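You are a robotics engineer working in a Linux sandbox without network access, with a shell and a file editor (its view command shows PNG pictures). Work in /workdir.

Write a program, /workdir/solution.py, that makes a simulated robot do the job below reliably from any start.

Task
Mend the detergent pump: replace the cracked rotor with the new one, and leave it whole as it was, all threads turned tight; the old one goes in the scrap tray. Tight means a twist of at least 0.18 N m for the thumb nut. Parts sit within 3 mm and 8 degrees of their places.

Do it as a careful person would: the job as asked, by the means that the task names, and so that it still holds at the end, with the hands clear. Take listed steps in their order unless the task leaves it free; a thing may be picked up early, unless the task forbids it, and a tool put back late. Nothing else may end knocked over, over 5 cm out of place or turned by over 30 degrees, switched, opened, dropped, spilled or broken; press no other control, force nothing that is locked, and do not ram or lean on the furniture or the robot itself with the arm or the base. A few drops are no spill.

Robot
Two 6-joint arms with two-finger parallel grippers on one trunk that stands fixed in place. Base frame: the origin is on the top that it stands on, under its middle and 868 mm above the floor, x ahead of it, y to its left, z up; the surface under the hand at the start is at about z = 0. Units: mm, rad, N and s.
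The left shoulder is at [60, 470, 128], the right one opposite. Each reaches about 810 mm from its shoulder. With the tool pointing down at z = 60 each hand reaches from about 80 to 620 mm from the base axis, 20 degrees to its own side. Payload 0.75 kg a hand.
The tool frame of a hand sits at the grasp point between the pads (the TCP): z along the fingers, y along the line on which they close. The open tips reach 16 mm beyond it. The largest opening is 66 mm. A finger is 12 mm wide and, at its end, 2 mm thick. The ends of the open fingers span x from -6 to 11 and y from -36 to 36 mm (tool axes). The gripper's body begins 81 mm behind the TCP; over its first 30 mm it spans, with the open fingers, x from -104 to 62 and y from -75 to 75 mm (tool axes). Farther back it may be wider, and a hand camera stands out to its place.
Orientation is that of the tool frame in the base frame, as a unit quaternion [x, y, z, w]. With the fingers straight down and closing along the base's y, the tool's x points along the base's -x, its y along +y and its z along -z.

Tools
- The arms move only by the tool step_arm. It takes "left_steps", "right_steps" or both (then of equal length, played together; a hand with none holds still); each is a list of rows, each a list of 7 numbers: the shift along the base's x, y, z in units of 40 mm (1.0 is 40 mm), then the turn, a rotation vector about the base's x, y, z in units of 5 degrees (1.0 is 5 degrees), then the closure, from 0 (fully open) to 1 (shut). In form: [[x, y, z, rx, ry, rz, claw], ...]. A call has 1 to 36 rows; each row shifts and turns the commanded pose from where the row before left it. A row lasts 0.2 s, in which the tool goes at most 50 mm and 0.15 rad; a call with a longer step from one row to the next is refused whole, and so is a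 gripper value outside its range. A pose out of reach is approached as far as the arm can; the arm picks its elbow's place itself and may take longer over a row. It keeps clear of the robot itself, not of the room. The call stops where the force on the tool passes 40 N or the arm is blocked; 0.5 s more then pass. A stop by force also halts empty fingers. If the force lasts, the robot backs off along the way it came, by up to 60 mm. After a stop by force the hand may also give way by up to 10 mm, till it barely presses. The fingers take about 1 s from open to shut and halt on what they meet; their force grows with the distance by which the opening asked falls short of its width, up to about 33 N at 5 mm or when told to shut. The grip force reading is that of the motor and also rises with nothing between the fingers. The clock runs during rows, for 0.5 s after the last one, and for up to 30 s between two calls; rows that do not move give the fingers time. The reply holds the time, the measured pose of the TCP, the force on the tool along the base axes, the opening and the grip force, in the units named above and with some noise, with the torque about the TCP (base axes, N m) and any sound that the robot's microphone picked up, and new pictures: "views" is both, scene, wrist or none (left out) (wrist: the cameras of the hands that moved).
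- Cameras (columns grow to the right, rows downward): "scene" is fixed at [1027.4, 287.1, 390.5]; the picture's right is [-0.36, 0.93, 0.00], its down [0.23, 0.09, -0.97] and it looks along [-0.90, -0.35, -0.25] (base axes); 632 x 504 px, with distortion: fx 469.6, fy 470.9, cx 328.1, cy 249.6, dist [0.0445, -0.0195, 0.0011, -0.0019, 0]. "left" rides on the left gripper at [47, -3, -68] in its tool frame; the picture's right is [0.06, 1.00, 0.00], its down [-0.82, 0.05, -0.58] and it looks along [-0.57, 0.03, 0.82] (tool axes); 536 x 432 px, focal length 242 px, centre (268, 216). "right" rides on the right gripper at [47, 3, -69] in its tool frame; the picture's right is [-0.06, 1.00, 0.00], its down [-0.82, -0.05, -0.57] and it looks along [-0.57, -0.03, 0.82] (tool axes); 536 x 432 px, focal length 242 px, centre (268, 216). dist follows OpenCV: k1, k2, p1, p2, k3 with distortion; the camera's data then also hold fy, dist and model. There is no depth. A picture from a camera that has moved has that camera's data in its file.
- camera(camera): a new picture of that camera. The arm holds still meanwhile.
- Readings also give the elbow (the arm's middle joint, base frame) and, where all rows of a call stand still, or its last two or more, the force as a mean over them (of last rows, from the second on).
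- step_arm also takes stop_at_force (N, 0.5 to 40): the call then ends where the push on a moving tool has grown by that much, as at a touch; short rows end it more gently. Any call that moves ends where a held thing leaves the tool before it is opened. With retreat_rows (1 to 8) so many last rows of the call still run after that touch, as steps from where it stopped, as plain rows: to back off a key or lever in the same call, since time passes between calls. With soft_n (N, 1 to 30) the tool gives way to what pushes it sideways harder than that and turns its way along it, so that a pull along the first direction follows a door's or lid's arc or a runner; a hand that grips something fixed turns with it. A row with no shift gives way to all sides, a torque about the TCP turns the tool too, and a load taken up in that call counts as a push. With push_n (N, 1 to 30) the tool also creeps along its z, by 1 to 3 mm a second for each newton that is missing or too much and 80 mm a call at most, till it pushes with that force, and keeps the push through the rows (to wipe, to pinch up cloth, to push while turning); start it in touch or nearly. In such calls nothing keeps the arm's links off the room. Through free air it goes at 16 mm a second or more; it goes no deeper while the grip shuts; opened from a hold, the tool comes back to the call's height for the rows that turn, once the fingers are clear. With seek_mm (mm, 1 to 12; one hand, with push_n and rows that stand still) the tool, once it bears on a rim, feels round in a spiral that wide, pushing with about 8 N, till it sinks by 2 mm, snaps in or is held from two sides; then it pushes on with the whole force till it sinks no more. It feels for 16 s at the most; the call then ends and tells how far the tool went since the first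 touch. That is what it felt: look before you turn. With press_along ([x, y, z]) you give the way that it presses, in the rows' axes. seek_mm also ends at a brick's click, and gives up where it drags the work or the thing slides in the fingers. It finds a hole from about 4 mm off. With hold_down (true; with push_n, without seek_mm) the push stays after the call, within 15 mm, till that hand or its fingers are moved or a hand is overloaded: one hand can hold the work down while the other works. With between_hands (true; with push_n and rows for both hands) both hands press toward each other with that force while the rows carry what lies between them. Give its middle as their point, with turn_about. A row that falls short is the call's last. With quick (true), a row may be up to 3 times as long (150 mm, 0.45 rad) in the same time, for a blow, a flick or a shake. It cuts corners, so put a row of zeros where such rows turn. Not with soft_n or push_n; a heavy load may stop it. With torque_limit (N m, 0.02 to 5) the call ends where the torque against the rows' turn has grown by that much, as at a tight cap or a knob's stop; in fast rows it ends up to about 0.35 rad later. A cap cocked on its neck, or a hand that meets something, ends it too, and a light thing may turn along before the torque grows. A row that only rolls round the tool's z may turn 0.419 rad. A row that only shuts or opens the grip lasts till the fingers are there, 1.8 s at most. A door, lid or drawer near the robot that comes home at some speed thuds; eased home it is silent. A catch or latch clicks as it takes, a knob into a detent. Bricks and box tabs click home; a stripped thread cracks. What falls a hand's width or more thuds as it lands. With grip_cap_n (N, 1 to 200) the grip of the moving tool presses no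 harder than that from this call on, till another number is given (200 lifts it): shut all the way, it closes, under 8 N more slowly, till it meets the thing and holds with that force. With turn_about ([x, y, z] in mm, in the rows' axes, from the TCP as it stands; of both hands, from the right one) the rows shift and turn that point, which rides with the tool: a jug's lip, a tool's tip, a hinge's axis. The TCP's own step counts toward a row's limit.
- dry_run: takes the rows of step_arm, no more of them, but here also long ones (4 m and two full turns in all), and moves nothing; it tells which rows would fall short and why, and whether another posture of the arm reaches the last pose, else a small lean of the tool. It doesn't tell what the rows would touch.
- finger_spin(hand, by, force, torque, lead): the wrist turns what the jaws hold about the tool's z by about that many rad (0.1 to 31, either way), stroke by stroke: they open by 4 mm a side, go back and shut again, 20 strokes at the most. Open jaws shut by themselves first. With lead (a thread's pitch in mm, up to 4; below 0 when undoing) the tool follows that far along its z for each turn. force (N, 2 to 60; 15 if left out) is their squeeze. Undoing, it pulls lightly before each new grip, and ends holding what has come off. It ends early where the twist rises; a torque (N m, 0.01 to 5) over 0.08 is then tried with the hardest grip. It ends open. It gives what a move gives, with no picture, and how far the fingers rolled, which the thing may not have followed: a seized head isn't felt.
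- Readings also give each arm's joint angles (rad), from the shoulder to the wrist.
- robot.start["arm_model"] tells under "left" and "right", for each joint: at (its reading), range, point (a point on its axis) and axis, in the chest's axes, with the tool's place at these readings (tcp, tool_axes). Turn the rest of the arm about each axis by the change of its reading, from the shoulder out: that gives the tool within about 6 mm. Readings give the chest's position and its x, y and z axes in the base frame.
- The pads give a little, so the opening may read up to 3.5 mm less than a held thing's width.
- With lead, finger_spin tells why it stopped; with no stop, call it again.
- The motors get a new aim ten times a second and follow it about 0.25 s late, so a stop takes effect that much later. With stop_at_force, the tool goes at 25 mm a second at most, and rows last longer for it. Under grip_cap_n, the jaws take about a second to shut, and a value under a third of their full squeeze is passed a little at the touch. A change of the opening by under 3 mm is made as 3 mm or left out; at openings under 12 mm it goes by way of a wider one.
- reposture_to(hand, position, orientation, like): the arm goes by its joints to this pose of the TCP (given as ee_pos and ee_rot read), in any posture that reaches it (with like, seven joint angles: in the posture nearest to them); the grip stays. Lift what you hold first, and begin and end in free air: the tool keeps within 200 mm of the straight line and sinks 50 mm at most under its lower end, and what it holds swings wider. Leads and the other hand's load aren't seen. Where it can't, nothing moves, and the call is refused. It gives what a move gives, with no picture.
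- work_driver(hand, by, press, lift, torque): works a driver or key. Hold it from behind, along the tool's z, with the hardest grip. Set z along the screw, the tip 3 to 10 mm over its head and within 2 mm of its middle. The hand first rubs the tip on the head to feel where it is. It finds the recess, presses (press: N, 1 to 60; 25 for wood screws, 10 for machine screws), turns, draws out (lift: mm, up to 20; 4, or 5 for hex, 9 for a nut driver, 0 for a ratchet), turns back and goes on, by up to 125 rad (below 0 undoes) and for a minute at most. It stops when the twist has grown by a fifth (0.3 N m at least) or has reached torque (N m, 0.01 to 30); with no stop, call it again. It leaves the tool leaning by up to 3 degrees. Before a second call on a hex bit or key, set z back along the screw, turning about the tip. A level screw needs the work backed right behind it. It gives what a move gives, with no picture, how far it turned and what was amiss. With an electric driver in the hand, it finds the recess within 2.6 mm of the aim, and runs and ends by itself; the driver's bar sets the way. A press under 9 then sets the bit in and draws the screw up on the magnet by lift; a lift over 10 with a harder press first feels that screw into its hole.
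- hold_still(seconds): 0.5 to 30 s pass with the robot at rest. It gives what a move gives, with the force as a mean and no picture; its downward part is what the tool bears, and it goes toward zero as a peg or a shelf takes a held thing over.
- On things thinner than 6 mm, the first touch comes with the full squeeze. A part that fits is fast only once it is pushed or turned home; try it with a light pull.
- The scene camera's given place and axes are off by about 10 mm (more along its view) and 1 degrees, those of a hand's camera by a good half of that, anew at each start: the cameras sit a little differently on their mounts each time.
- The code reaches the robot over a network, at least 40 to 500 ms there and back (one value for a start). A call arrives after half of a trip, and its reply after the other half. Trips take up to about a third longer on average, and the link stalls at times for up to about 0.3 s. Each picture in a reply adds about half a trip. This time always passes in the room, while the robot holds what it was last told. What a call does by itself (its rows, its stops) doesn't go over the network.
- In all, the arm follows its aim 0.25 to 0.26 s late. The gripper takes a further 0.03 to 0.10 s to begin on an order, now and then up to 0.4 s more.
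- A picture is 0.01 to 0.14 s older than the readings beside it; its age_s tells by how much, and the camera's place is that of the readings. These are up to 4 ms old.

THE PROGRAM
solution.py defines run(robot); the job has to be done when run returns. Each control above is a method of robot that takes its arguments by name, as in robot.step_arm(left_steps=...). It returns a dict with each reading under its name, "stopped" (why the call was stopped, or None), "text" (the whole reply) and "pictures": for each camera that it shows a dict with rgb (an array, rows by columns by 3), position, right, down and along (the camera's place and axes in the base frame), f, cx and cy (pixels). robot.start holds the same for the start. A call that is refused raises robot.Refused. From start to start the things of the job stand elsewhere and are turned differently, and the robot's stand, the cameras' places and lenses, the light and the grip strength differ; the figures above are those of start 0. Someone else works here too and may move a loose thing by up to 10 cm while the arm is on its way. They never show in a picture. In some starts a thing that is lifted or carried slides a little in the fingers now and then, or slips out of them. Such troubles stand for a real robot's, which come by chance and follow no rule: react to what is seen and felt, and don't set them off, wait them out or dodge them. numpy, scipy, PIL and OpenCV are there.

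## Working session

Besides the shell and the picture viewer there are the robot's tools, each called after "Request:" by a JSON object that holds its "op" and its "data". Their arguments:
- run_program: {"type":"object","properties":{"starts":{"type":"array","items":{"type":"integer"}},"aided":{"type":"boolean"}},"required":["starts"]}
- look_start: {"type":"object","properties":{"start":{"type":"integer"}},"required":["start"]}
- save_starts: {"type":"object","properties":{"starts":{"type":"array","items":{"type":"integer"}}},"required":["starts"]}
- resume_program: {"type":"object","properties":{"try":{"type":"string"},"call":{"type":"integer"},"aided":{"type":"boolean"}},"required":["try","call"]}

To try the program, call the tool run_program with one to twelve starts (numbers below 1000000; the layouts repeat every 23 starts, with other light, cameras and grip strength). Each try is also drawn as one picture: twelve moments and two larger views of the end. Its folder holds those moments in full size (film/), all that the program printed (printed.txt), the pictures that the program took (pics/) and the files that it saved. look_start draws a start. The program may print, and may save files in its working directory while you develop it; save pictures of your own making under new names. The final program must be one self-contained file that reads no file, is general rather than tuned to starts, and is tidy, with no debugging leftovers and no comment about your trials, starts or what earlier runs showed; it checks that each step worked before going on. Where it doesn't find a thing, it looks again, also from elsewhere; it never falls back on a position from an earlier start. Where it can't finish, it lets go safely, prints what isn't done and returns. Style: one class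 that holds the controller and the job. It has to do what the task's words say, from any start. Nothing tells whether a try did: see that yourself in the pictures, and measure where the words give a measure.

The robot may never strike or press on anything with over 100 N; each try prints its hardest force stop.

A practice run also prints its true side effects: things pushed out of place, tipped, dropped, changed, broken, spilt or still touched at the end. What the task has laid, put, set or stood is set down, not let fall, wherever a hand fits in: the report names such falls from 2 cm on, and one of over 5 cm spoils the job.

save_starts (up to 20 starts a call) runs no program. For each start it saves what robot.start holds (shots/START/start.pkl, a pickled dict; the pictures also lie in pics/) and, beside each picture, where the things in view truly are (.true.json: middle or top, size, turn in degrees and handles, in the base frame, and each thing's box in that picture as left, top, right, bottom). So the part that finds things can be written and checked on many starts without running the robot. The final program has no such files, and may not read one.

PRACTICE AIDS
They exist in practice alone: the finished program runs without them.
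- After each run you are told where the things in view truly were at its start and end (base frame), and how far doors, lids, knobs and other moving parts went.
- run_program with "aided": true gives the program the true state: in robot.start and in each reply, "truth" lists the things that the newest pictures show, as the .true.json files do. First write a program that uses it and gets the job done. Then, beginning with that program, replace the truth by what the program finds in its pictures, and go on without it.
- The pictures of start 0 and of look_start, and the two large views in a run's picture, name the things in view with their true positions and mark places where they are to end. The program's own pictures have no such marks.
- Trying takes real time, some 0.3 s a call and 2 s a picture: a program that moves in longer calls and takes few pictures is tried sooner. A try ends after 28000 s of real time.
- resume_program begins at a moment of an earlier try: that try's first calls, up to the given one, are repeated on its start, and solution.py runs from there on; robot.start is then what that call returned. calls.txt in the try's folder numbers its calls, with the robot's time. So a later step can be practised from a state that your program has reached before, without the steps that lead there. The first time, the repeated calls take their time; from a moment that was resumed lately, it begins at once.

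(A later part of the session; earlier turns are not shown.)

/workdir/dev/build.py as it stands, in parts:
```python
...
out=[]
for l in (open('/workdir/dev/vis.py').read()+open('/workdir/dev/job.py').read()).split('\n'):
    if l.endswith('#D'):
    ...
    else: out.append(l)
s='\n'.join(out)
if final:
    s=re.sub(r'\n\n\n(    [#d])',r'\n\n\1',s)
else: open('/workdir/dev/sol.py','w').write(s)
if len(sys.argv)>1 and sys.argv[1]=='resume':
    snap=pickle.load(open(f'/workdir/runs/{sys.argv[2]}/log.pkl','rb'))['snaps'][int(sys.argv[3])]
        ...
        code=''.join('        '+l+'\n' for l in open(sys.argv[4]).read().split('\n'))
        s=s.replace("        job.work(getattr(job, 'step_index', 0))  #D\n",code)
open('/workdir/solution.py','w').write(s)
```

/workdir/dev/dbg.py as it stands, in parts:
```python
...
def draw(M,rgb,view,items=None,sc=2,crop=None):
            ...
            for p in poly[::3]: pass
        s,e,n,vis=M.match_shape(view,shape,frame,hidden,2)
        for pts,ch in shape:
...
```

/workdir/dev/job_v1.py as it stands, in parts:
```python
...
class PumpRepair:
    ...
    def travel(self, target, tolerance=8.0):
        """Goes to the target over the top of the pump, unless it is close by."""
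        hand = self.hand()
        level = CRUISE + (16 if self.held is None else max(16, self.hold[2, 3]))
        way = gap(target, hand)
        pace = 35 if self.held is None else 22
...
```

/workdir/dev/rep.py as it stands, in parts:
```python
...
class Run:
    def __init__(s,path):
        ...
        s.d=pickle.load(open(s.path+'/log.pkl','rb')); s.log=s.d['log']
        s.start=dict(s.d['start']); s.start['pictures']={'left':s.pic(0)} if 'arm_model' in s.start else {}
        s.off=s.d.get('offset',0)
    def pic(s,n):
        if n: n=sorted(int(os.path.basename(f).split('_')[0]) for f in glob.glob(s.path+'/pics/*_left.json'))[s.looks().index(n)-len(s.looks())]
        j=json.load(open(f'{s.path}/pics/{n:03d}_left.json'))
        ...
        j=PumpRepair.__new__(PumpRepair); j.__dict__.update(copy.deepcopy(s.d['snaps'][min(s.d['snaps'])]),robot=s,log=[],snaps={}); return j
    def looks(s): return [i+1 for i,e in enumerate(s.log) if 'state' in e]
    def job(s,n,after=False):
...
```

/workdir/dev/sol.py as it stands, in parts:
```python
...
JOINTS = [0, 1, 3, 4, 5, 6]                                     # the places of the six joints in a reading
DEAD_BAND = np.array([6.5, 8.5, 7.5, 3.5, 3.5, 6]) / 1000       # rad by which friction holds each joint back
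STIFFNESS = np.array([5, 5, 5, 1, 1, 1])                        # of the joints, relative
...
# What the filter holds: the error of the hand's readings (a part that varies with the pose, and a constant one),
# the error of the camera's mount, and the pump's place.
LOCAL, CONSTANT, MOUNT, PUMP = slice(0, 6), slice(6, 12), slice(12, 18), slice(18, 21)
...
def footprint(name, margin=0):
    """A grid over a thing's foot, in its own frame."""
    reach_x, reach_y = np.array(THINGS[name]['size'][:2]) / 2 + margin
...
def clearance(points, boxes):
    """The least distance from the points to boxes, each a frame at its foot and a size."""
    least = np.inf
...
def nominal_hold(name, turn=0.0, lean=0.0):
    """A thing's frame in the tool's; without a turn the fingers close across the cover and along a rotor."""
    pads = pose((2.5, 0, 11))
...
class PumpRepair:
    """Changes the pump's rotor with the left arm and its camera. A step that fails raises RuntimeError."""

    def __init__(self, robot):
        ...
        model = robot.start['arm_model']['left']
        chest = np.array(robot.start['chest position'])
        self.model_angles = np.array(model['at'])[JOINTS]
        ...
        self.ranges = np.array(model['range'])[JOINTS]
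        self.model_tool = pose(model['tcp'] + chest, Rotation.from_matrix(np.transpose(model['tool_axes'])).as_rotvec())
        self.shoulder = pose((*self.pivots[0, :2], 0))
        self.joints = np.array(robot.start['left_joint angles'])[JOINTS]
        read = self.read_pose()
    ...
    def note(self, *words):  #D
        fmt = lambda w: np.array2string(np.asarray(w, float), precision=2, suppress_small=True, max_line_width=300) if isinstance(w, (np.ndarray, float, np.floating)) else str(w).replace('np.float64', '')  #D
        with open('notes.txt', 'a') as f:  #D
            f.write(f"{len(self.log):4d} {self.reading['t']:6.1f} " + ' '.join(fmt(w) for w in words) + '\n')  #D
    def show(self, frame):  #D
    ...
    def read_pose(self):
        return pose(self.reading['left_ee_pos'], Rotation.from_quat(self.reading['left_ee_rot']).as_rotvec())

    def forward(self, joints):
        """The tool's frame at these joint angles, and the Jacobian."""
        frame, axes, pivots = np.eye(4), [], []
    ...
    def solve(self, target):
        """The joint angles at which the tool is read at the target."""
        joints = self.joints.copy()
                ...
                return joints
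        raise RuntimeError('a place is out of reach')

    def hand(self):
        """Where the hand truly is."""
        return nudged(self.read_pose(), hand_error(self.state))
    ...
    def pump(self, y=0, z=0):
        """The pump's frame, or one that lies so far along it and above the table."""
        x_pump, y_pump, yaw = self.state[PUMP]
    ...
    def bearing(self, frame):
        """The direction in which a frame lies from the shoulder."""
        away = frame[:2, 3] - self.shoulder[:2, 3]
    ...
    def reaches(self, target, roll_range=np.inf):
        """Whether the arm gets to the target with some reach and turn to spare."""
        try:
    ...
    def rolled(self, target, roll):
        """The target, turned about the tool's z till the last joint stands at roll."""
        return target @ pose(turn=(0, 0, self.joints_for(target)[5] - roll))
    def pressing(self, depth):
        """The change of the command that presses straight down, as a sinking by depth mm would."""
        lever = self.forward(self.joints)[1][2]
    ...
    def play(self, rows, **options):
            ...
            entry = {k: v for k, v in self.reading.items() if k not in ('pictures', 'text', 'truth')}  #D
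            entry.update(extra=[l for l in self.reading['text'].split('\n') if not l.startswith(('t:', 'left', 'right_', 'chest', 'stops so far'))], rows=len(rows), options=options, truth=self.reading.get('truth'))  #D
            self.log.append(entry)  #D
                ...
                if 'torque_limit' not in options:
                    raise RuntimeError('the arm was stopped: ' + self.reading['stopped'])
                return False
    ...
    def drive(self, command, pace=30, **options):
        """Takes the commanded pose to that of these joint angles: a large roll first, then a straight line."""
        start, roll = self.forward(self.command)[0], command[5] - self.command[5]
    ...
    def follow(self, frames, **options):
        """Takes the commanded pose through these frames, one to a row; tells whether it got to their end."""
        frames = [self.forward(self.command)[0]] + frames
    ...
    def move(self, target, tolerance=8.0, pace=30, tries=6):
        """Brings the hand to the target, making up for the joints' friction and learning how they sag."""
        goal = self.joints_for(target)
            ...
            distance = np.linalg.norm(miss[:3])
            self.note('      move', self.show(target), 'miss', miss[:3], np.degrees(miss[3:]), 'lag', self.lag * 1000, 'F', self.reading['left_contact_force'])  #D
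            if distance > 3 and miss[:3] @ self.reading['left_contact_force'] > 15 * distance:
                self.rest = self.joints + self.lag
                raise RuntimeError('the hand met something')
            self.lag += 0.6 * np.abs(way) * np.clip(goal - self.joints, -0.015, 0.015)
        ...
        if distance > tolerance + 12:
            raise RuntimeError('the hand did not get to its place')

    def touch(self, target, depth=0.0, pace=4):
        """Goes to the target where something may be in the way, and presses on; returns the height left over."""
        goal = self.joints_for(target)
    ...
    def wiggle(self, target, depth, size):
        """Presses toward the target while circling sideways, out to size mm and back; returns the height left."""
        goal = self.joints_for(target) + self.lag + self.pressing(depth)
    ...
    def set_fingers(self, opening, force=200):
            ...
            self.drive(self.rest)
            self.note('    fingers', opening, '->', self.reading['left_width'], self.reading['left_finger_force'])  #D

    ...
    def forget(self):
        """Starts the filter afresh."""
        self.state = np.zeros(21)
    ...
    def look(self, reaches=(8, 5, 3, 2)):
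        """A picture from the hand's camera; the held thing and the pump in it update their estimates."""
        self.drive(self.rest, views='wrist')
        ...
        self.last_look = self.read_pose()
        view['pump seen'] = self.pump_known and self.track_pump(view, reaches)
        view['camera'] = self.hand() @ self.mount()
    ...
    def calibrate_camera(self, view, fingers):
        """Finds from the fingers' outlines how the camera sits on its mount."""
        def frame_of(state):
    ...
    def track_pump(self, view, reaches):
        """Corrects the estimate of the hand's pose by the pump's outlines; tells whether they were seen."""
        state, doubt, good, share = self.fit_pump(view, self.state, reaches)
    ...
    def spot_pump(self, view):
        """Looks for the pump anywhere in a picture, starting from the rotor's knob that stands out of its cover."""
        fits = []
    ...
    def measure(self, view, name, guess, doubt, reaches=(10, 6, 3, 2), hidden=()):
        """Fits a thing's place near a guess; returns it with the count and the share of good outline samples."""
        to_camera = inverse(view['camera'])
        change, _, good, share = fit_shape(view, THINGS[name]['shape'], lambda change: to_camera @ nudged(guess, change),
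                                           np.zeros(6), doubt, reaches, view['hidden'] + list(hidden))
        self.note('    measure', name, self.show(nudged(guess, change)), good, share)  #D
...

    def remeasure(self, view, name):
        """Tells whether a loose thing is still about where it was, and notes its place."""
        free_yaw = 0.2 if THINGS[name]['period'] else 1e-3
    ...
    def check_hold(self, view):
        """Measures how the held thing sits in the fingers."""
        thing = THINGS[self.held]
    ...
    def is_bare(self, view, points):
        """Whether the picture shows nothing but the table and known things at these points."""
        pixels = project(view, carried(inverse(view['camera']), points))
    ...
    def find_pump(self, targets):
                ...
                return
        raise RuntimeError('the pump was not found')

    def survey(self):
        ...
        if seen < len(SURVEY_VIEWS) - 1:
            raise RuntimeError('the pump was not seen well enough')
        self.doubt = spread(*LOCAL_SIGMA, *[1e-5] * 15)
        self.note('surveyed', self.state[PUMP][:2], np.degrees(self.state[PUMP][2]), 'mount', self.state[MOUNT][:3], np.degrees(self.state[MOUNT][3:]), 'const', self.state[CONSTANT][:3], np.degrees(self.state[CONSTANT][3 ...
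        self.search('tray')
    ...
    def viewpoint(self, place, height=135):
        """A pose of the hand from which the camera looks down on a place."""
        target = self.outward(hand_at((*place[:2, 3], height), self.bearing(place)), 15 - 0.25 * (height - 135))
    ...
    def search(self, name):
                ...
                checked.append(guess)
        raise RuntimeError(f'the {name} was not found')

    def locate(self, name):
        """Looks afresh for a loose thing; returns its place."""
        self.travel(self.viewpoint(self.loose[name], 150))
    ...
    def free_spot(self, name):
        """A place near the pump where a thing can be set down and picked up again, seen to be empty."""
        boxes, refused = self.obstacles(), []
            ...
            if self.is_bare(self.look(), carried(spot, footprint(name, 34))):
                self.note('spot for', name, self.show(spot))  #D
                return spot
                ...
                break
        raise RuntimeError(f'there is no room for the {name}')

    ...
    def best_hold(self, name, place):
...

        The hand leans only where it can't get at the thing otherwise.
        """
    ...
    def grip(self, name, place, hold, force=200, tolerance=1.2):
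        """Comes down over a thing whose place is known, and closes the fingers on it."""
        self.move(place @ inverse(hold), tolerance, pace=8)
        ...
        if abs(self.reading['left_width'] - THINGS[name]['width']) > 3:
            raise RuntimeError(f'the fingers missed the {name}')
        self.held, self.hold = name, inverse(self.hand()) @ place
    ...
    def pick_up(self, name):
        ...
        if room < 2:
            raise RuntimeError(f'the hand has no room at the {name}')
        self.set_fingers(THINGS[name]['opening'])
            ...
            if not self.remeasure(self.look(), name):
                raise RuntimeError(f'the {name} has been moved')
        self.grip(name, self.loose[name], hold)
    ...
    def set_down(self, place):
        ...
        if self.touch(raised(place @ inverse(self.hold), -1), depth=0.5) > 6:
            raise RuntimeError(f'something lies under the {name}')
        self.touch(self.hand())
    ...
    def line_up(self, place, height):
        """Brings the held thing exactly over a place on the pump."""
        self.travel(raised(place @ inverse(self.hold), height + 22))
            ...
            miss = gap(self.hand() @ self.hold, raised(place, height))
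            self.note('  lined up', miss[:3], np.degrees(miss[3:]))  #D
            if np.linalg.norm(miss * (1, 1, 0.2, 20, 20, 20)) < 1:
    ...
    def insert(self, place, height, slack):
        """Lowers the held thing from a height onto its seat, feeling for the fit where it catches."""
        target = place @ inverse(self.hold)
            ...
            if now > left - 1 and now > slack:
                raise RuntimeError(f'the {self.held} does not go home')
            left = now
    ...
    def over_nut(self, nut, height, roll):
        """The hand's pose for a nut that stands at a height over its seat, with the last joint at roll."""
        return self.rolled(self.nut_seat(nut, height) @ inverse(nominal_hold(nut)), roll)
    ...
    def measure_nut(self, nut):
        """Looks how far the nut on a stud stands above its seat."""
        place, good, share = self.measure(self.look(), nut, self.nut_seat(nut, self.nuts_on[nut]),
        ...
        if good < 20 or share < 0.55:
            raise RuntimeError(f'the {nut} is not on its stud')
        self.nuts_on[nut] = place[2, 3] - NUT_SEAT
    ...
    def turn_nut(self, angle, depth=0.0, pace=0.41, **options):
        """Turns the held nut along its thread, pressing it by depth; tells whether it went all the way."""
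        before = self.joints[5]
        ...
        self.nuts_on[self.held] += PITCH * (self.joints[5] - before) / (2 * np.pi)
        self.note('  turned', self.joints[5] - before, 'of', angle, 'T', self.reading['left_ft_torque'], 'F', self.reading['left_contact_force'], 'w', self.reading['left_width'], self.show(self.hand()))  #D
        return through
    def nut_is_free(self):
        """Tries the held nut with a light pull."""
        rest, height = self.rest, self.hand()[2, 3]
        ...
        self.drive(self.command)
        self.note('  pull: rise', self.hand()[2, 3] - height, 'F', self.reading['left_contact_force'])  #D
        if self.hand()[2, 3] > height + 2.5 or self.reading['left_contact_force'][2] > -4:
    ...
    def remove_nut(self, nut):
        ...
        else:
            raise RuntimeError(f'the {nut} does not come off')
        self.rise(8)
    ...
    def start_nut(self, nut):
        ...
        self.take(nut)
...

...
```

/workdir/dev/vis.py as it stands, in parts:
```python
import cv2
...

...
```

```bash
cd /workdir/dev && cp job.py job_v2.py && cp vis.py vis_v2.py && python3 - <<'E'
s=open('vis.py').read()
s=s.replace("parts.append((np.vstack([tip, tip + 26 * back]), ('dark',)))","parts.append((np.vstack([tip, tip + 26 * back]), ('finger',)))")
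s=s.replace("'bright': grey, 'dark': -grey, 'hole': -grey, 'grey': -green, 'blue': -red, 'cyan': -red,","'bright': grey, 'dark': -grey, 'hole': -grey, 'finger': -grey, 'grey': -green, 'blue': -red,\n            'misty': 4 * np.minimum(cv2.GaussianBlur((green + blue) / 2 - red, (0, 0), 1.2), 14),")
s=s.replace("COVER_SHAPE = [(slab(56, 110, 12.4, (10,)), ('pale', 'cyan'))]","COVER_SHAPE = [(slab(56, 110, 12.4, (10,)), ('pale', 'misty'))]")
s=s.replace("""    merit = peak *""","""    if channels == ('finger',):
        peak &= profile('bright')[:, 12:] > 70
    merit = peak *""")
open('vis.py','w').write(s)
E
python3 build.py && cat > v7.py <<'E'
from rep import *
import glob
for p in sorted(glob.glob('/workdir/runs/014_*')):
    R=Run(p); out=[]; ph=[]
    for n in R.looks():
        e=R.log[n-1]
        if 'cover' in e['loose'] and not e['held'] and apart(e['loose']['cover'],pose(e['left_ee_pos']))<40 and e['left_ee_pos'][2]<160:
            j,v=R.job(n,True); r=[]
            for ch in (('pale','dark'),('pale','misty')):
                THINGS['cover']['shape']=[(COVER_SHAPE[0][0],ch)]
                pl,g,sh=j.measure(v,'cover',j.loose['cover'],spread(8,8,1,.002,.002,.2),(14,9,5,3,2),j.outlines(v)); r.append(round(float(sh),2))
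            out.append(r)
        if e['held']=='cover':
            j,v=R.job(n,True); r=[]; hid=silhouettes(v,finger_shape(j.reading['left_width']),inverse(j.mount()))
            for ch in (('pale','dark'),('pale','misty')):
                c,_,g,sh=fit_shape(v,[(COVER_SHAPE[0][0],ch)],lambda c:inverse(j.mount())@nudged(j.hold,c),np.zeros(6),spread(2,.3,2,.006,.05,.005),(8,4,3,2),hid); r+=[round(float(sh),2),round(float(c[2]),1)]
            ph.append(r)
    j=R.fresh(); j.note=lambda *a:ph.append(a[1:]); j.forget(); n=R.looks()[0]; jj,v=R.job(n); j.reading=jj.reading; k=len(ph); j.calibrate_camera(v,finger_shape(j.reading['left_width']))
    print(p[-7:],out,'\n   held',ph[:k][:5],'\n   cam',*ph[-1])
E
python3 v7.py
```

```text
start10 [] 
   held [] 
   cam [  4.96  -3.12 -16.84] [-0.02  0.3  -0.11] 1.0
start11 [[0.75, 1.0], [0.53, 0.96], [0.54, 0.97], [0.72, 0.99], [0.55, 0.96], [0.58, 0.96]] 
   held [[0.84, -1.0, 0.92, -1.3], [0.71, -0.2, 1.0, -0.2], [0.46, -0.0, 1.0, 0.1], [0.61, -0.1, 1.0, 0.5], [0.81, 0.2, 0.99, 0.3]] 
   cam [-1.5  -4.08 -1.26] [-0.08  0.21  0.23] 0.9487179487179487
start13 [[0.67, 0.98], [0.67, 0.95], [0.57, 0.96]] 
   held [[0.79, -0.3, 0.96, -0.3], [0.77, -0.0, 0.98, -0.0], [0.61, 0.2, 0.97, 0.0], [0.55, -0.2, 0.99, -0.1], [0.88, 2.3, 1.0, 2.4]] 
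   cam [ 14.66  -1.7  -12.1 ] [-0.    0.22 -0.17] 0.9375
start19 [[0.77, 1.0], [0.69, 1.0], [0.71, 1.0]] 
   held [[0.94, 0.9, 0.99, 0.5], [0.64, 0.0, 0.98, 0.1], [0.64, -0.1, 0.98, 0.0], [0.72, -0.9, 0.98, -0.8], [0.79, -0.0, 0.92, 0.0]] 
   cam [6.38 0.98 1.73] [ 0.39  0.22 -0.61] 0.9746835443037974
_start2 [[0.7, 1.0], [0.68, 1.0], [0.67, 1.0]] 
   held [[0.58, 0.0, 0.99, 0.1], [0.69, 0.0, 1.0, 0.1], [0.71, -0.1, 1.0, 0.1], [0.6, -0.3, 1.0, -0.2], [1.0, -0.0, 1.0, 0.1]] 
   cam [-3.33  3.29  4.82] [-0.19  0.81  0.46] 1.0
start22 [[0.72, 1.0], [0.66, 1.0], [0.59, 1.0], [0.0, 0.0], [0.0, 0.0]] 
   held [[0.76, -0.9, 0.91, -0.9], [0.61, -0.1, 1.0, -0.2], [0.5, -0.2, 0.99, 0.6], [0.21, 3.3, 1.0, 6.5]] 
   cam [-3.45 -3.96  0.18] [-0.21 -0.2   0.21] 0.9113924050632911
_start4 [[0.68, 1.0], [0.8, 1.0], [0.75, 0.91]] 
   held [[0.67, -0.3, 0.93, -0.1], [0.77, 0.2, 0.98, 0.2], [0.73, -0.0, 0.99, 0.0], [0.77, -0.6, 0.93, -0.4], [0.66, -0.0, 0.99, 0.0]] 
   cam [3.5  8.49 3.43] [-0.27  0.12  0.05] 0.9878048780487805
_start5 [[0.13, 0.15], [0.41, 0.41], [0.59, 0.9], [0.82, 1.0], [0.71, 1.0], [0.45, 1.0]] 
   held [[0.79, 0.2, 1.0, 0.3], [0.6, -0.2, 1.0, -0.1], [0.11, 0.2, 0.04, 0.4], [0.47, -1.7, 1.0, -1.7], [0.81, -1.7, 0.99, -1.6]] 
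   cam [10.73 -4.59 -0.4 ] [ 0.14  0.13 -0.5 ] 0.9726027397260274
_start7 [[0.97, 1.0], [0.97, 0.99], [0.77, 0.99]] 
   held [[0.74, -0.5, 0.92, -0.4], [0.72, 0.5, 1.0, 0.6], [0.64, -0.1, 0.99, 0.1], [0.84, -0.2, 0.98, -0.0], [0.51, -0.2, 0.97, 0.2]] 
   cam [ 5.7  -2.85 -5.22] [-0.11 -0.    0.09] 0.9285714285714286
_start9 [] 
   held [[0.76, 1.7, 1.0, 0.4]] 
   cam [-4.55 -3.66 10.76] [ 0.13  0.21 -0.11] 0.8865979381443299
```

```bash
cd /workdir/dev && awk '$1>=208 && $1<=218' ../runs/014_start5/notes.txt | grep -E "hold|touch" | cut -c1-220; cat > v8.py <<'E'
from rep import *
ims=[]
R=Run('014_start5')
for n in (212,214):
    j,v=R.job(n,True); e=R.log[n-1]
    ims.append(draw(M,j.reading['pictures']['left']['rgb'],v,[(COVER_SHAPE,inverse(j.mount())@j.hold,[])],sc=1))
R=Run('014_start19')
for n in [n for n in R.looks() if n>399][:22]:
    t=[t for t in R.log[n-1]['truth'] if t['name']=='thumb nut' and t['centre'][0]>400]
    if t and len(ims)<6: print(n,t); ims.append(R.pic(n)['rgb'])
mont(ims,'/workdir/dev/m.png',3,1)
E
python3 v8.py
```

```text
 208  323.8     hold cover [ 1.81  0.   16.3 ] [(130, (0.97), [-0.2, -0.0, 0.4], [-0.0, -0.0, -0.4]), (114, (0.86), [0.0, -0.5, -0.5], [-0.1, 1.0, -0.8])]
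 212  330.3     hold cover [ 1.65 -0.03 16.72] [(108, (0.81), [-0.1, 0.0, -0.2], [0.0, 0.1, 0.0]), (108, (0.81), [-0.1, 0.0, -0.2], [0.0, 0.1, 0.0])]
 214  332.8     hold cover [ 1.58 -0.01 16.55] [(90, (0.68), [-0.0, 0.0, -0.1], [-0.0, -0.1, -0.0]), (90, (0.68), [-0.0, -0.0, -0.1], [-0.0, -0.1, -0.0])]
 215  334.8     touch [  -1.54 -150.     15.45   -0.01   -0.    179.89] 0.5 miss [0.86 0.03 3.33] [-0.39 -0.37 -0.12] F [0.8, -0.6, 10.3]
 216  336.2     touch [  -0.67 -149.96   18.79   -0.4    -0.37  179.77] 0. miss [0.1 0.  0.1] [0.   0.11 0.12] F [-1.0, 0.0, 1.9]
406 [{'name': 'thumb nut', 'centre': [498.0, 243.0, 13.0], 'size': [26.0, 26.0, 16.0], 'yaw': -138.0, 'tilt': 90, 'foot_top_z': [-3.0, 29.0]}]
408 [{'name': 'thumb nut', 'centre': [498.0, 243.0, 13.0], 'size': [26.0, 26.0, 16.0], 'yaw': -138.0, 'tilt': 90, 'foot_top_z': [-3.0, 29.0]}]
410 [{'name': 'thumb nut', 'centre': [498.0, 243.0, 13.0], 'size': [26.0, 26.0, 16.0], 'yaw': -138.0, 'tilt': 90, 'foot_top_z': [-3.0, 29.0]}]
412 [{'name': 'thumb nut', 'centre': [498.0, 243.0, 13.0], 'size': [26.0, 26.0, 16.0], 'yaw': -138.0, 'tilt': 90, 'foot_top_z': [-3.0, 29.0]}]
```

View /workdir/dev/m.png

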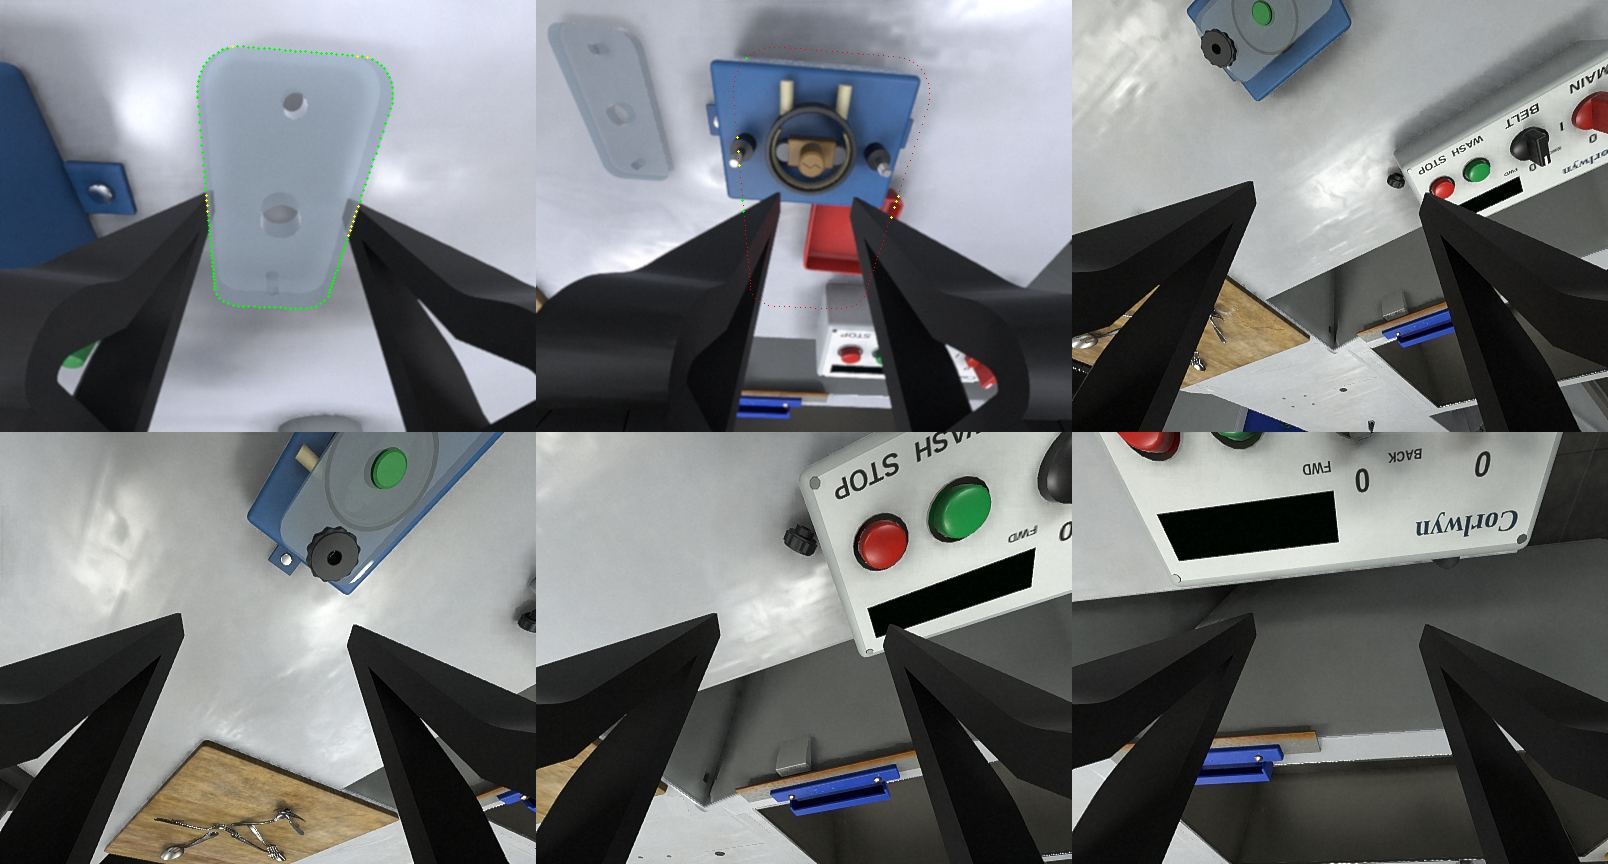

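```bash
cd /workdir/dev && python3 - <<'E'
s=open('vis.py').read()
def rep(a,b,cnt=1):
    global s
    assert s.count(a)==cnt,(a,s.count(a))
    s=s.replace(a,b)
rep('''def wrapped(angle''','''def tilt(frame):
    """The angle by which a thing is off upright."""
    return np.arccos(np.clip(frame[2, 2], -1, 1))


def apart(frame, other):
    """The distance between two frames, seen from above."""
    return np.linalg.norm(frame[:2, 3] - other[:2, 3])


def wrapped(angle''')
rep("placed(NUT_SHAPE[1:], (0, stud","placed(NUT_SHAPE[1:3], (0, stud")
rep("""             (disc(3.37, (16,)), ('hole',))]""","""             (disc(3.37, (16,)), ('hole',)),
             (disc(3.37, (0,)), ('hole',))]""")
a=s.index("# size: of the bounding box"); b=s.index("# ---------------------------------------------------------------- pictures")
s=s[:a]+'''# size: of the bounding box; colour: how its pixels are told; tilts: rough ways in which it may lie (rad);
# width: between the fingers; waist: the height above its foot at which the pads take it.
NUT = {'shape': NUT_SHAPE, 'size': (26, 26, 16), 'colour': 'black', 'width': 25, 'waist': 11,
       'tilts': ((0, 0), (0.9, 0), (1.57, 0), (2.3, 0), (3.14, 0))}
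ROTOR = {'size': (17, 44, 28), 'width': 14, 'waist': 22,
         'tilts': ((0, 0), (0, 0.8), (0, 1.6), (0, 2.4), (0, 3.14), (0.8, 0), (1.6, 0), (2.4, 0))}
THINGS = {
    'first nut': NUT,
    'second nut': NUT,
    'cover': {'shape': COVER_SHAPE, 'size': (56, 110, 10), 'colour': 'misty', 'width': 56, 'waist': 8.5,
              'tilts': ((0, 0), (0.5, 0), (1, 0), (0, 0.5), (0, 1))},
    'old rotor': {**ROTOR, 'shape': rotor_shape('orange'), 'colour': 'orange'},
    'new rotor': {**ROTOR, 'shape': rotor_shape('green'), 'colour': 'green'},
    'tray': {'shape': TRAY_SHAPE, 'size': (100, 80, 25), 'colour': 'red', 'tilts': ((0, 0),)},
}


def solid(name, frame):
    """Points on a thing's surface."""
    parts = [(slab(56, 110, 12.4, (0, 10)), ())] if name == 'cover' else THINGS[name]['shape']
    return carried(frame, np.vstack([points for points, _ in parts]))


def middle(name, frame):
    """A level frame at a thing's middle."""
    return pose(carried(frame, (0, 0, THINGS[name]['size'][2] / 2)))


'''+s[b:]
rep('''        return (blue > 1.07 * red) & (blue < 1.4 * red) & (green > 1.04 * red) & (most > 0.45 * table)
''','''        red, green, blue = cv2.split(cv2.GaussianBlur(view['rgb'], (0, 0), 1.5) + 1)
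        tinted = (green > 1.02 * red) & (blue > 1.02 * red) & (blue < 1.3 * red)
        over_tray = (red > 1.08 * green) & (red < 1.3 * green) & (blue > 0.97 * green)
        return (tinted | over_tray) & (most > 0.45 * table)
''')
rep('''def blobs(view, mask):
    """The pixels of each patch of a mask that the hand doesn't hide."""
    mask = mask.astype(np.uint8)
    for polygon in view['hidden']:
        cv2.fillConvexPoly(mask, np.round(polygon).astype(np.int32), 0)
    count, labels, stats, _ = cv2.connectedComponentsWithStats(cv2.morphologyEx(mask, cv2.MORPH_OPEN, np.ones((3, 3))))
    return [np.argwhere(labels == label)[:, ::-1] for label in range(1, count) if stats[label, cv2.CC_STAT_AREA] > 25]
''','''def without(mask, polygons, margin):
    """A mask from which these polygons, widened by margin pixels, are wiped."""
    mask = mask.astype(np.uint8)
    for polygon in polygons:
        corners = np.clip(np.round(polygon), -5000, 5000).astype(np.int32)
        cv2.fillConvexPoly(mask, corners, 0)
        cv2.polylines(mask, [corners], True, 0, 2 * margin + 1)
    return mask


def blobs(view, colour, known=()):
    """The pixels of each patch of a colour that is neither the hand nor a known thing."""
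    mask = without(colour_mask(view, colour), view['hidden'] + list(known), 1)
    mask = cv2.morphologyEx(mask, cv2.MORPH_OPEN, np.ones((5, 5) if colour == 'misty' else (3, 3)))
    count, labels, stats, _ = cv2.connectedComponentsWithStats(mask)
    return [np.argwhere(labels == label)[:, ::-1] for label in range(1, count) if stats[label, cv2.CC_STAT_AREA] > 25]
''')
rep('''    middle, sides, angle = cv2.minAreaRect''','''    centre, sides, angle = cv2.minAreaRect''')
rep('''    return pose((*middle, 0), (0, 0, wrapped(yaw, np.pi))), min(sides), max(sides)''','''    return pose((*centre, height), (0, 0, wrapped(yaw, np.pi))), min(sides), max(sides)''')
a=s.index("def match_shape(")
s=s[:a]+'''def match_shape(view, shape, frame, reach):
    """Pairs the visible outline of a shape with edges in the picture: its points, the edges and their normals."""
    eye_height = inverse(frame)[2, 3]
    shape = [(points, channels) for points, channels in shape
             if channels != ('hole',) or (eye_height > points[0, 2]) == (points[0, 2] > 0)]
    polygons = silhouettes(view, shape, frame)
    pairs, visible = [np.zeros((0, 7))], 0
    for index, (points, channels) in enumerate(shape):
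        if not channels:
            continue
        samples, pixels, normals = outline(view, points, frame)
        free = np.ones(len(pixels), bool)
        for polygon in view['hidden'] + [polygons[other] for other, part in enumerate(shape)
                                         if other > index or (other < index and part[1] == channels)]:
            free &= ~covered(polygon, pixels)
        if free.any():
            edges, found = find_edges(view, channels, pixels[free], normals[free], reach)
            pairs.append(np.c_[samples[free], edges, normals[free]][found])
            visible += free.sum()
    return np.split(np.vstack(pairs), (3, 5), axis=1), visible


def misfit(view, frame, samples, edges, normals):
    """For each sample, how it moves across its edge as the frame is nudged, and last, how far it lies off it."""
    seen = carried(frame, samples)
    depth = np.maximum(seen[:, 2:], 5)
    slope = np.c_[normals, -(normals * seen[:, :2]).sum(1) / depth[:, 0]] * view['focal'] / depth
    return np.c_[slope, np.cross(seen - frame[:3, 3], slope)], ((project(view, seen) - edges) * normals).sum(1)


class_free_marker

def fit_shape(views, shape, frames_of, prior, covariance, reaches, start=None):
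    """Fits the numbers from which frames_of() makes a shape's frame in the camera's of each view.

    Returns them, their covariance, the number of outline samples that lie on edges, and their share.
    """
    numbers = np.array(prior if start is None else start, float)
    weight = np.linalg.inv(covariance)
    for reach in reaches:
        frames = frames_of(numbers)
        chains = np.array([[gap(moved, frame) / 1e-4 for moved, frame in zip(frames_of(numbers + step), frames)]
                           for step in np.eye(len(numbers)) * 1e-4]).transpose(1, 2, 0)
        pairs, visible = zip(*(match_shape(view, shape, frame, reach) for view, frame in zip(views, frames)))
        for scale in reach / np.array([2, 3, 4, 5]):
            slopes, misses = zip(*(misfit(view, frame, *pair)
                                   for view, frame, pair in zip(views, frames_of(numbers), pairs)))
            jacobian = np.vstack([slope @ chain for slope, chain in zip(slopes, chains)])
            miss = np.concatenate(misses)
            trust = 1 / (1 + (miss / max(scale, 0.8)) ** 2) ** 2
            normal = jacobian.T @ (jacobian * trust[:, None]) + weight
            numbers = numbers - np.linalg.solve(normal, jacobian.T @ (trust * miss) + weight @ (numbers - prior))
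    good = int((np.abs(miss) < 1.2).sum())
    return numbers, np.linalg.inv(normal), good, good / max(sum(visible), 1)
'''
s=s.replace("class_free_marker\n\n","")
s=s.replace("as the frame is nudged, and last, how far it lies off it.","as the frame is nudged, and how far it lies off it.")
open('vis.py','w').write(s)

s=open('dbg.py').read()
s=s.replace("s,e,n,vis=M.match_shape(view,shape,frame,hidden,2)","(s,e,n),vis=M.match_shape({**view,'hidden':list(hidden)},shape,frame,2)")
open('dbg.py','w').write(s)
s=open('rep.py').read()
s=s.replace("[s.looks().index(n)-len(s.looks())]","[s.shots().index(n)-len(s.shots())]")
s=s.replace("    def looks(s)","    def shots(s): return [i+1 for i,e in enumerate(s.log) if e['options'].get('views')]\n    def looks(s)")
open('rep.py','w').write(s)
E
cat > job.py <<'E'


# ---------------------------------------------------------------- the hand and what is in its way

FULL_OPENING = 66
LEANS = (-0.78, -0.55, -0.3, 0, 0.3, 0.5, 0.66)     # rad about the closing axis; below 0 the camera's side is down
FINGERTIPS = np.array([(x, 0, 16) for x in (-1.7, 9)])
BODY_POINTS = np.array([(x, y, -58) for x in (35, 60) for y in (-15, 0, 15)]
                       + [(x, y, -81) for x in np.linspace(-104, 62, 9) for y in np.linspace(-75, 75, 13)])


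def finger_points(opening):
    """Points on the fingers, in the tool frame."""
    return np.array([(x, side * (opening / 2 + y), 16 - back) for back in (0, 6, 12, 18, 25, 33, 42, 54, 66, 80)
                     for x in np.linspace(-1.7 - 0.365 * back, 9 + 0.19 * back, 4)
                     for y in (0, 2 + 0.47 * min(back, 50)) for side in (-1, 1)])


def hold_on(name, turn=0.0, lean=0.0, shift=0.0):
    """A thing's frame in the tool's; without a turn the fingers close across the cover and along a rotor."""
    pads = pose((3 if lean or THINGS[name] is not NUT else 0, 0, 9), (0, np.pi + lean, 0))
    waist = pose((0, shift, THINGS[name]['waist']))
    return pads @ pose(turn=(0, 0, turn + (np.pi / 2 if name == 'cover' else 0))) @ inverse(waist)


def hold_by_faces(turn=0.0, lean=0.0):
    """A nut's frame in the tool's when the fingers close along its axis."""
    return pose((3, 0, 9), (0, lean, 0)) @ pose(turn=(np.pi / 2 + turn, 0, 0)) @ pose((0, 0, -NUT['size'][2] / 2))


def span(name, hold):
    """How wide a thing is between the fingers."""
    return THINGS[name]['size'][2] if abs(hold[1, 2]) > 0.7 else THINGS[name]['width']


def opening_for(name, hold):
    return min(span(name, hold) + 17, FULL_OPENING)


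def lean_of(up):
    """The hand's lean at which this direction of the tool frame points up."""
    return np.arctan2(up[0], -up[2])


def ways_to_hold(name, place):
    """The holds on a thing that lies at a place, each with a weight for what speaks against it."""
    up = place[2, :3]
    level = np.arctan2(-up[1], up[0]) if np.hypot(*up[:2]) > 0.15 else 0
    turns = (0, np.pi) if name == 'cover' else level + np.arange(12) * np.pi / 6
    ways = []
    for turn in turns:
        slope = hold_on(name, turn)[:3, :3] @ up
        leans = [wrapped(lean_of(slope) - lean) for lean in LEANS] + [0] * int(LEANS[0] < lean_of(slope) < LEANS[-1])
        askew = abs(np.sin(turn)) if 'rotor' in name else 0
        for lean in set(np.round(leans, 2)):
            against = 5 * (abs(lean) > 0.05) + 12 * abs(lean) + 6 * askew + 10 * abs(slope[1])
            if abs(slope[1]) < 0.7 and (name != 'cover' or abs(lean) < 0.7):
                ways += [(against + 0.15 * abs(shift), hold_on(name, turn, lean, shift))
                         for shift in ((0, -14, 14, -28, 28) if name == 'cover' else (0,))]
    if THINGS[name] is NUT and abs(up[2]) < 0.4:
        ways += [(25 + 5 * abs(lean), hold_by_faces(turn, lean_of(hold_by_faces(turn)[:3, :3] @ up) - lean))
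                 for turn in (0, np.pi) for lean in LEANS]
    floor = solid(name, place)[:, 2].min() + 1.2
    for against, hold in sorted(ways, key=lambda way: way[0]):
        too_low = max(0, floor - carried(place @ inverse(hold), FINGERTIPS)[:, 2].min())
        hold = hold @ pose(-too_low * up)
        if 'rotor' not in name or clearance(finger_points(20), [(hold, (17, 44, 11.5))]) > 0.5:
            yield against, hold


def footprint(name, margin=0):
    """A grid over a thing's foot, in its own frame."""
    reach_x, reach_y = np.array(THINGS[name]['size'][:2]) / 2 + margin
    return np.array([(x, y, 0) for x in np.linspace(-reach_x, reach_x, 9) for y in np.linspace(-reach_y, reach_y, 13)])


def clearance(points, boxes):
    """The least distance from the points to boxes, each a frame at its foot and a size."""
    least = np.inf
    for frame, size in boxes:
        local = (points - frame[:3, 3]) @ frame[:3, :3] - (0, 0, size[2] / 2)
        beyond = np.abs(local) - np.array(size) / 2
        least = min(least, (np.linalg.norm(np.maximum(beyond, 0), axis=1) + np.minimum(beyond.max(1), 0)).min())
    return least


def boxes_of(name, place):
    if name != 'tray':
        return [(place, THINGS[name]['size'])]
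    return [box for side in (-1, 1) for box in ((place @ pose((48 * side, 0, 0)), (4, 80, 25)),
                                                (place @ pose((0, 38 * side, 0)), (100, 4, 25)))]


# ---------------------------------------------------------------- the arm and the job

JOINTS = [0, 1, 3, 4, 5, 6]                                     # the places of the six joints in a reading
DEAD_BAND = np.array([6.5, 8.5, 7.5, 3.5, 3.5, 6]) / 1000       # rad by which friction holds each joint back
STIFFNESS = np.array([5, 5, 5, 1, 1, 1])                        # of the joints, relative
ROLL_RANGE = 2.85                                               # rad to either side for the last joint
CRUISE = 105                                                    # mm: nothing on or near the pump is as high
TRUNK_ROOM = 175                                                # mm from the trunk's axis at which the hand can roll
PITCH = 1.0                                                     # mm, of the studs' thread
TIGHT, WELL_TIGHT = 0.25, 0.34                                  # N m beyond the wrist's friction
TRIES = 7
LOOKOUTS = ((250, -45), (440, -60), (330, -85), (420, -25), (250, -5), (160, -65), (460, -85))   # mm, degrees
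SURVEY_VIEWS = ((0, 0, 35, 190), (0, -10, 90, 200), (0, -10, -90, 200), (2, 10, 0, 160), (-2, 10, 0, 160))

# What the filter holds: the error of the hand's readings (a part that varies with the pose, and a constant one),
# the error of the camera's mount, and the pump's place.
LOCAL, CONSTANT, MOUNT, PUMP = slice(0, 6), slice(6, 12), slice(12, 18), slice(18, 21)
LOCAL_SIGMA = np.array([0.9, 0.9, 0.9, 0.003, 0.003, 0.003])


def spread(*sigmas):
    return np.diag(np.square(np.array(sigmas, float)))


def hand_error(state):
    return state[LOCAL] + state[CONSTANT]


class PumpRepair:
    """Changes the pump's rotor with the left arm and its camera. A step that fails raises RuntimeError."""

    def __init__(self, robot):
        self.robot = robot
        self.reading = robot.start
        model = robot.start['arm_model']['left']
        chest = np.array(robot.start['chest position'])
        self.model_angles = np.array(model['at'])[JOINTS]
        self.pivots = np.array(model['point'])[JOINTS] + chest
        self.axes = np.array(model['axis'])[JOINTS]
        self.axes /= np.linalg.norm(self.axes, axis=1, keepdims=True)
        self.ranges = np.array(model['range'])[JOINTS]
        self.model_tool = pose(model['tcp'] + chest, Rotation.from_matrix(np.transpose(model['tool_axes'])).as_rotvec())
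        self.shoulder = pose((*self.pivots[0, :2], 0))
        self.joints = np.array(robot.start['left_joint angles'])[JOINTS]
        read = self.read_pose()
        self.joints = self.solve(read)
        self.command = self.solve(hand_at(read[:3, 3], heading(read)))
        self.lag = self.command - self.joints       # the command less the place where a joint rests, mid-band
        self.rest = self.command.copy()             # the command that holds the present goal
        self.claw = 0.0

        picture = robot.start['pictures']['left']
        axes = np.c_[picture['right'], picture['down'], picture['along']]
        self.given_mount = inverse(read) @ pose(picture['position'], Rotation.from_matrix(axes).as_rotvec())
        self.gains = None
        self.last_look = read
        self.forget()

        self.rotor, self.has_cover = 'old rotor', True
        self.nuts_on = {nut: 0.0 for nut in STUDS}  # how far each nut on the pump stands above its seat
        self.loose = {}                             # where each thing that lies about was last seen
        self.held = self.hold = None                # the thing in the hand, and its frame in the tool's
        self.lost = None                            # a thing that has to be sought before the work goes on
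        self.idle_twists = []                       # what the wrist reads while it turns a free nut on
        self.log, self.snaps = [], {}  #D
        self.rng, self.drop_at, self.drops = np.random.default_rng(int(abs(sum(robot.start['left_ee_pos'])) * 10) + SEED), None, 0  #D

    def note(self, *words):  #D
        fmt = lambda w: np.array2string(np.asarray(w, float), precision=2, suppress_small=True, max_line_width=300) if isinstance(w, (np.ndarray, float, np.floating)) else str(w).replace('np.float64', '')  #D
        with open('notes.txt', 'a') as f:  #D
            f.write(f"{len(self.log):4d} {self.reading['t']:6.1f} " + ' '.join(fmt(w) for w in words) + '\n')  #D
    def show(self, frame):  #D
        local = inverse(self.pump()) @ frame  #D
        up = local[:3, 2] * np.sign(local[2, 2] + 1e-9)  #D
        return np.r_[local[:3, 3], np.degrees([-up[1], up[0], heading(local)])]  #D
    def snap(self):  #D
        import copy  #D
        self.snaps.setdefault(len(self.log), copy.deepcopy({k: v for k, v in self.__dict__.items() if k not in ('robot', 'reading', 'log', 'snaps')}))  #D
    def arm_drop(self):  #D
        self.drop_at = self.reading['t'] + self.rng.uniform(1, 7.5) if self.rng.random() < DROP and self.drops < MAX_DROPS else None  #D
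    def truly(self, name):  #D
        key = {'cover': 'pump cover', 'old rotor': 'cracked rotor', 'tray': 'scrap tray'}.get(name, 'thumb nut' if 'nut' in name else name)  #D
        return [(t['centre'], t['yaw'], t['tilt']) for t in self.reading.get('truth') or [] if t['name'] == key and 'centre' in t]  #D

    # ------------------------------------------------------------ kinematics

    def read_pose(self):
        return pose(self.reading['left_ee_pos'], Rotation.from_quat(self.reading['left_ee_rot']).as_rotvec())

    def forward(self, joints):
        """The tool's frame at these joint angles, and the Jacobian."""
        frame, axes, pivots = np.eye(4), [], []
        for axis, pivot, angle in zip(self.axes, self.pivots, joints - self.model_angles):
            axes.append(frame[:3, :3] @ axis)
            pivots.append(carried(frame, pivot))
            frame = frame @ pose(pivot, axis * angle) @ pose(-pivot)
        frame = frame @ self.model_tool
        return frame, np.c_[np.cross(axes, frame[:3, 3] - np.array(pivots)), axes].T

    def solve(self, target):
        """The joint angles at which the tool is read at the target."""
        joints = self.joints.copy()
        for _ in range(30):
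            frame, jacobian = self.forward(joints)
            twist = (inverse(frame) @ target)[:2, 0]
            if abs(np.arctan2(twist[1], twist[0])) > 0.5:
                joints[5] += np.arctan2(twist[1], twist[0]) * np.sign(jacobian[3:, 5] @ frame[:3, 2])
                continue
            step = np.linalg.lstsq(jacobian, gap(target, frame), rcond=None)[0]
            joints += step / max(1, np.abs(step).max() / 0.3)
            if np.abs(step).max() < 1e-4:
                joints[5] = wrapped(joints[5])
                return joints
        raise RuntimeError('a place is out of reach')

    def hand(self):
        """Where the hand truly is."""
        return nudged(self.read_pose(), hand_error(self.state))

    def mount(self):
        return nudged(self.given_mount, self.state[MOUNT])

    def pump(self, y=0, z=0):
        """The pump's frame, or one that lies so far along it and above the table."""
        x_pump, y_pump, yaw = self.state[PUMP]
        return pose((x_pump, y_pump, 0), (0, 0, yaw)) @ pose((0, y, z))

    def joints_for(self, target):
        return self.solve(nudged(target, -hand_error(self.state)))

    def bearing(self, frame):
        """The direction in which a frame lies from the shoulder."""
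        away = frame[:2, 3] - self.shoulder[:2, 3]
        return np.arctan2(away[1], away[0])

    def outward(self, frame, distance):
        direction = self.bearing(frame)
        return pose((distance * np.cos(direction), distance * np.sin(direction), 0)) @ frame

    def reaches(self, target, roll_range=np.inf):
        """Whether the arm gets to the target with some reach and turn to spare."""
        try:
            joints = self.joints_for(self.outward(target, 15))
        except RuntimeError:
            return False
        inside = (joints > self.ranges[:, 0] + 0.1) & (joints < self.ranges[:, 1] - 0.1)
        return bool(inside[:5].all() and abs(joints[5]) < roll_range)

    def within_reach(self, target):
        """The target, or if the arm can't get there, the nearest pose on the way to the middle of its reach."""
        way = 400 - apart(target, self.shoulder)
        for distance in np.arange(0, abs(way), 15) * np.sign(way):
            if self.reaches(self.outward(target, distance)):
                return self.outward(target, distance)
        return self.outward(target, way)

    def rolled(self, target, roll):
        """The target, turned about the tool's z till the last joint stands at roll."""
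        return target @ pose(turn=(0, 0, self.joints_for(target)[5] - roll))

    def pressing(self, depth):
        """The change of the command that presses straight down, as a sinking by depth mm would."""
        lever = self.forward(self.joints)[1][2]
        return -depth * lever / STIFFNESS / (lever @ (lever / STIFFNESS))

    # ------------------------------------------------------------ motion

    def play(self, rows, **options):
        """Runs rows of shifts (mm) and turns (rad); tells whether no torque limit ended them."""
        rows = [[float(value) for value in (*row[:3] / 40, *np.degrees(row[3:]) / 5, self.claw)] for row in rows]
        for first in range(0, len(rows), 36):
            self.snap()  #D
            dropping = self.held and self.held not in self.nuts_on and self.drop_at and (self.drop_at - self.reading['t']) / 0.2 < min(len(rows), 28)  #D
            if dropping:  #D
                k = max(int((self.drop_at - self.reading['t']) / 0.2), 0)  #D
                rows = (rows + [[0.0] * 7 for _ in range(3)])[:k + 3] + [[0.0] * 6 + [1.0] for _ in range(2)]  #D
                for r in rows[k:k + 3]: r[6] = max(1 - (self.reading['left_width'] + 9) / 66, 0)  #D
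                self.drop_at, self.drops = None, self.drops + 1  #D
            self.reading = self.robot.step_arm(left_steps=rows[first:first + 36], **options)
            entry = {k: v for k, v in self.reading.items() if k not in ('pictures', 'text', 'truth')}  #D
            entry.update(extra=[l for l in self.reading['text'].split('\n') if not l.startswith(('t:', 'left', 'right_', 'chest', 'stops so far'))], rows=len(rows), options=options, truth=self.reading.get('truth'))  #D
            self.log.append(entry)  #D
            if entry['extra'] or entry['stopped']: self.note('   !!', entry['extra'])  #D
            if dropping:  #D
                self.note('DROP', self.held, self.show(self.hand()))  #D
                if not self.reading['stopped']:  #D
                    frame = self.forward(self.command)[0]  #D
                    for r in rows: frame = nudged(frame, np.r_[np.array(r[:3]) * 40, np.radians(np.array(r[3:6]) * 5)])  #D
                    self.joints = self.solve(self.read_pose()); self.command = self.rest = self.solve(frame)  #D
                    raise RuntimeError('dropped')  #D
            self.joints = self.solve(self.read_pose())
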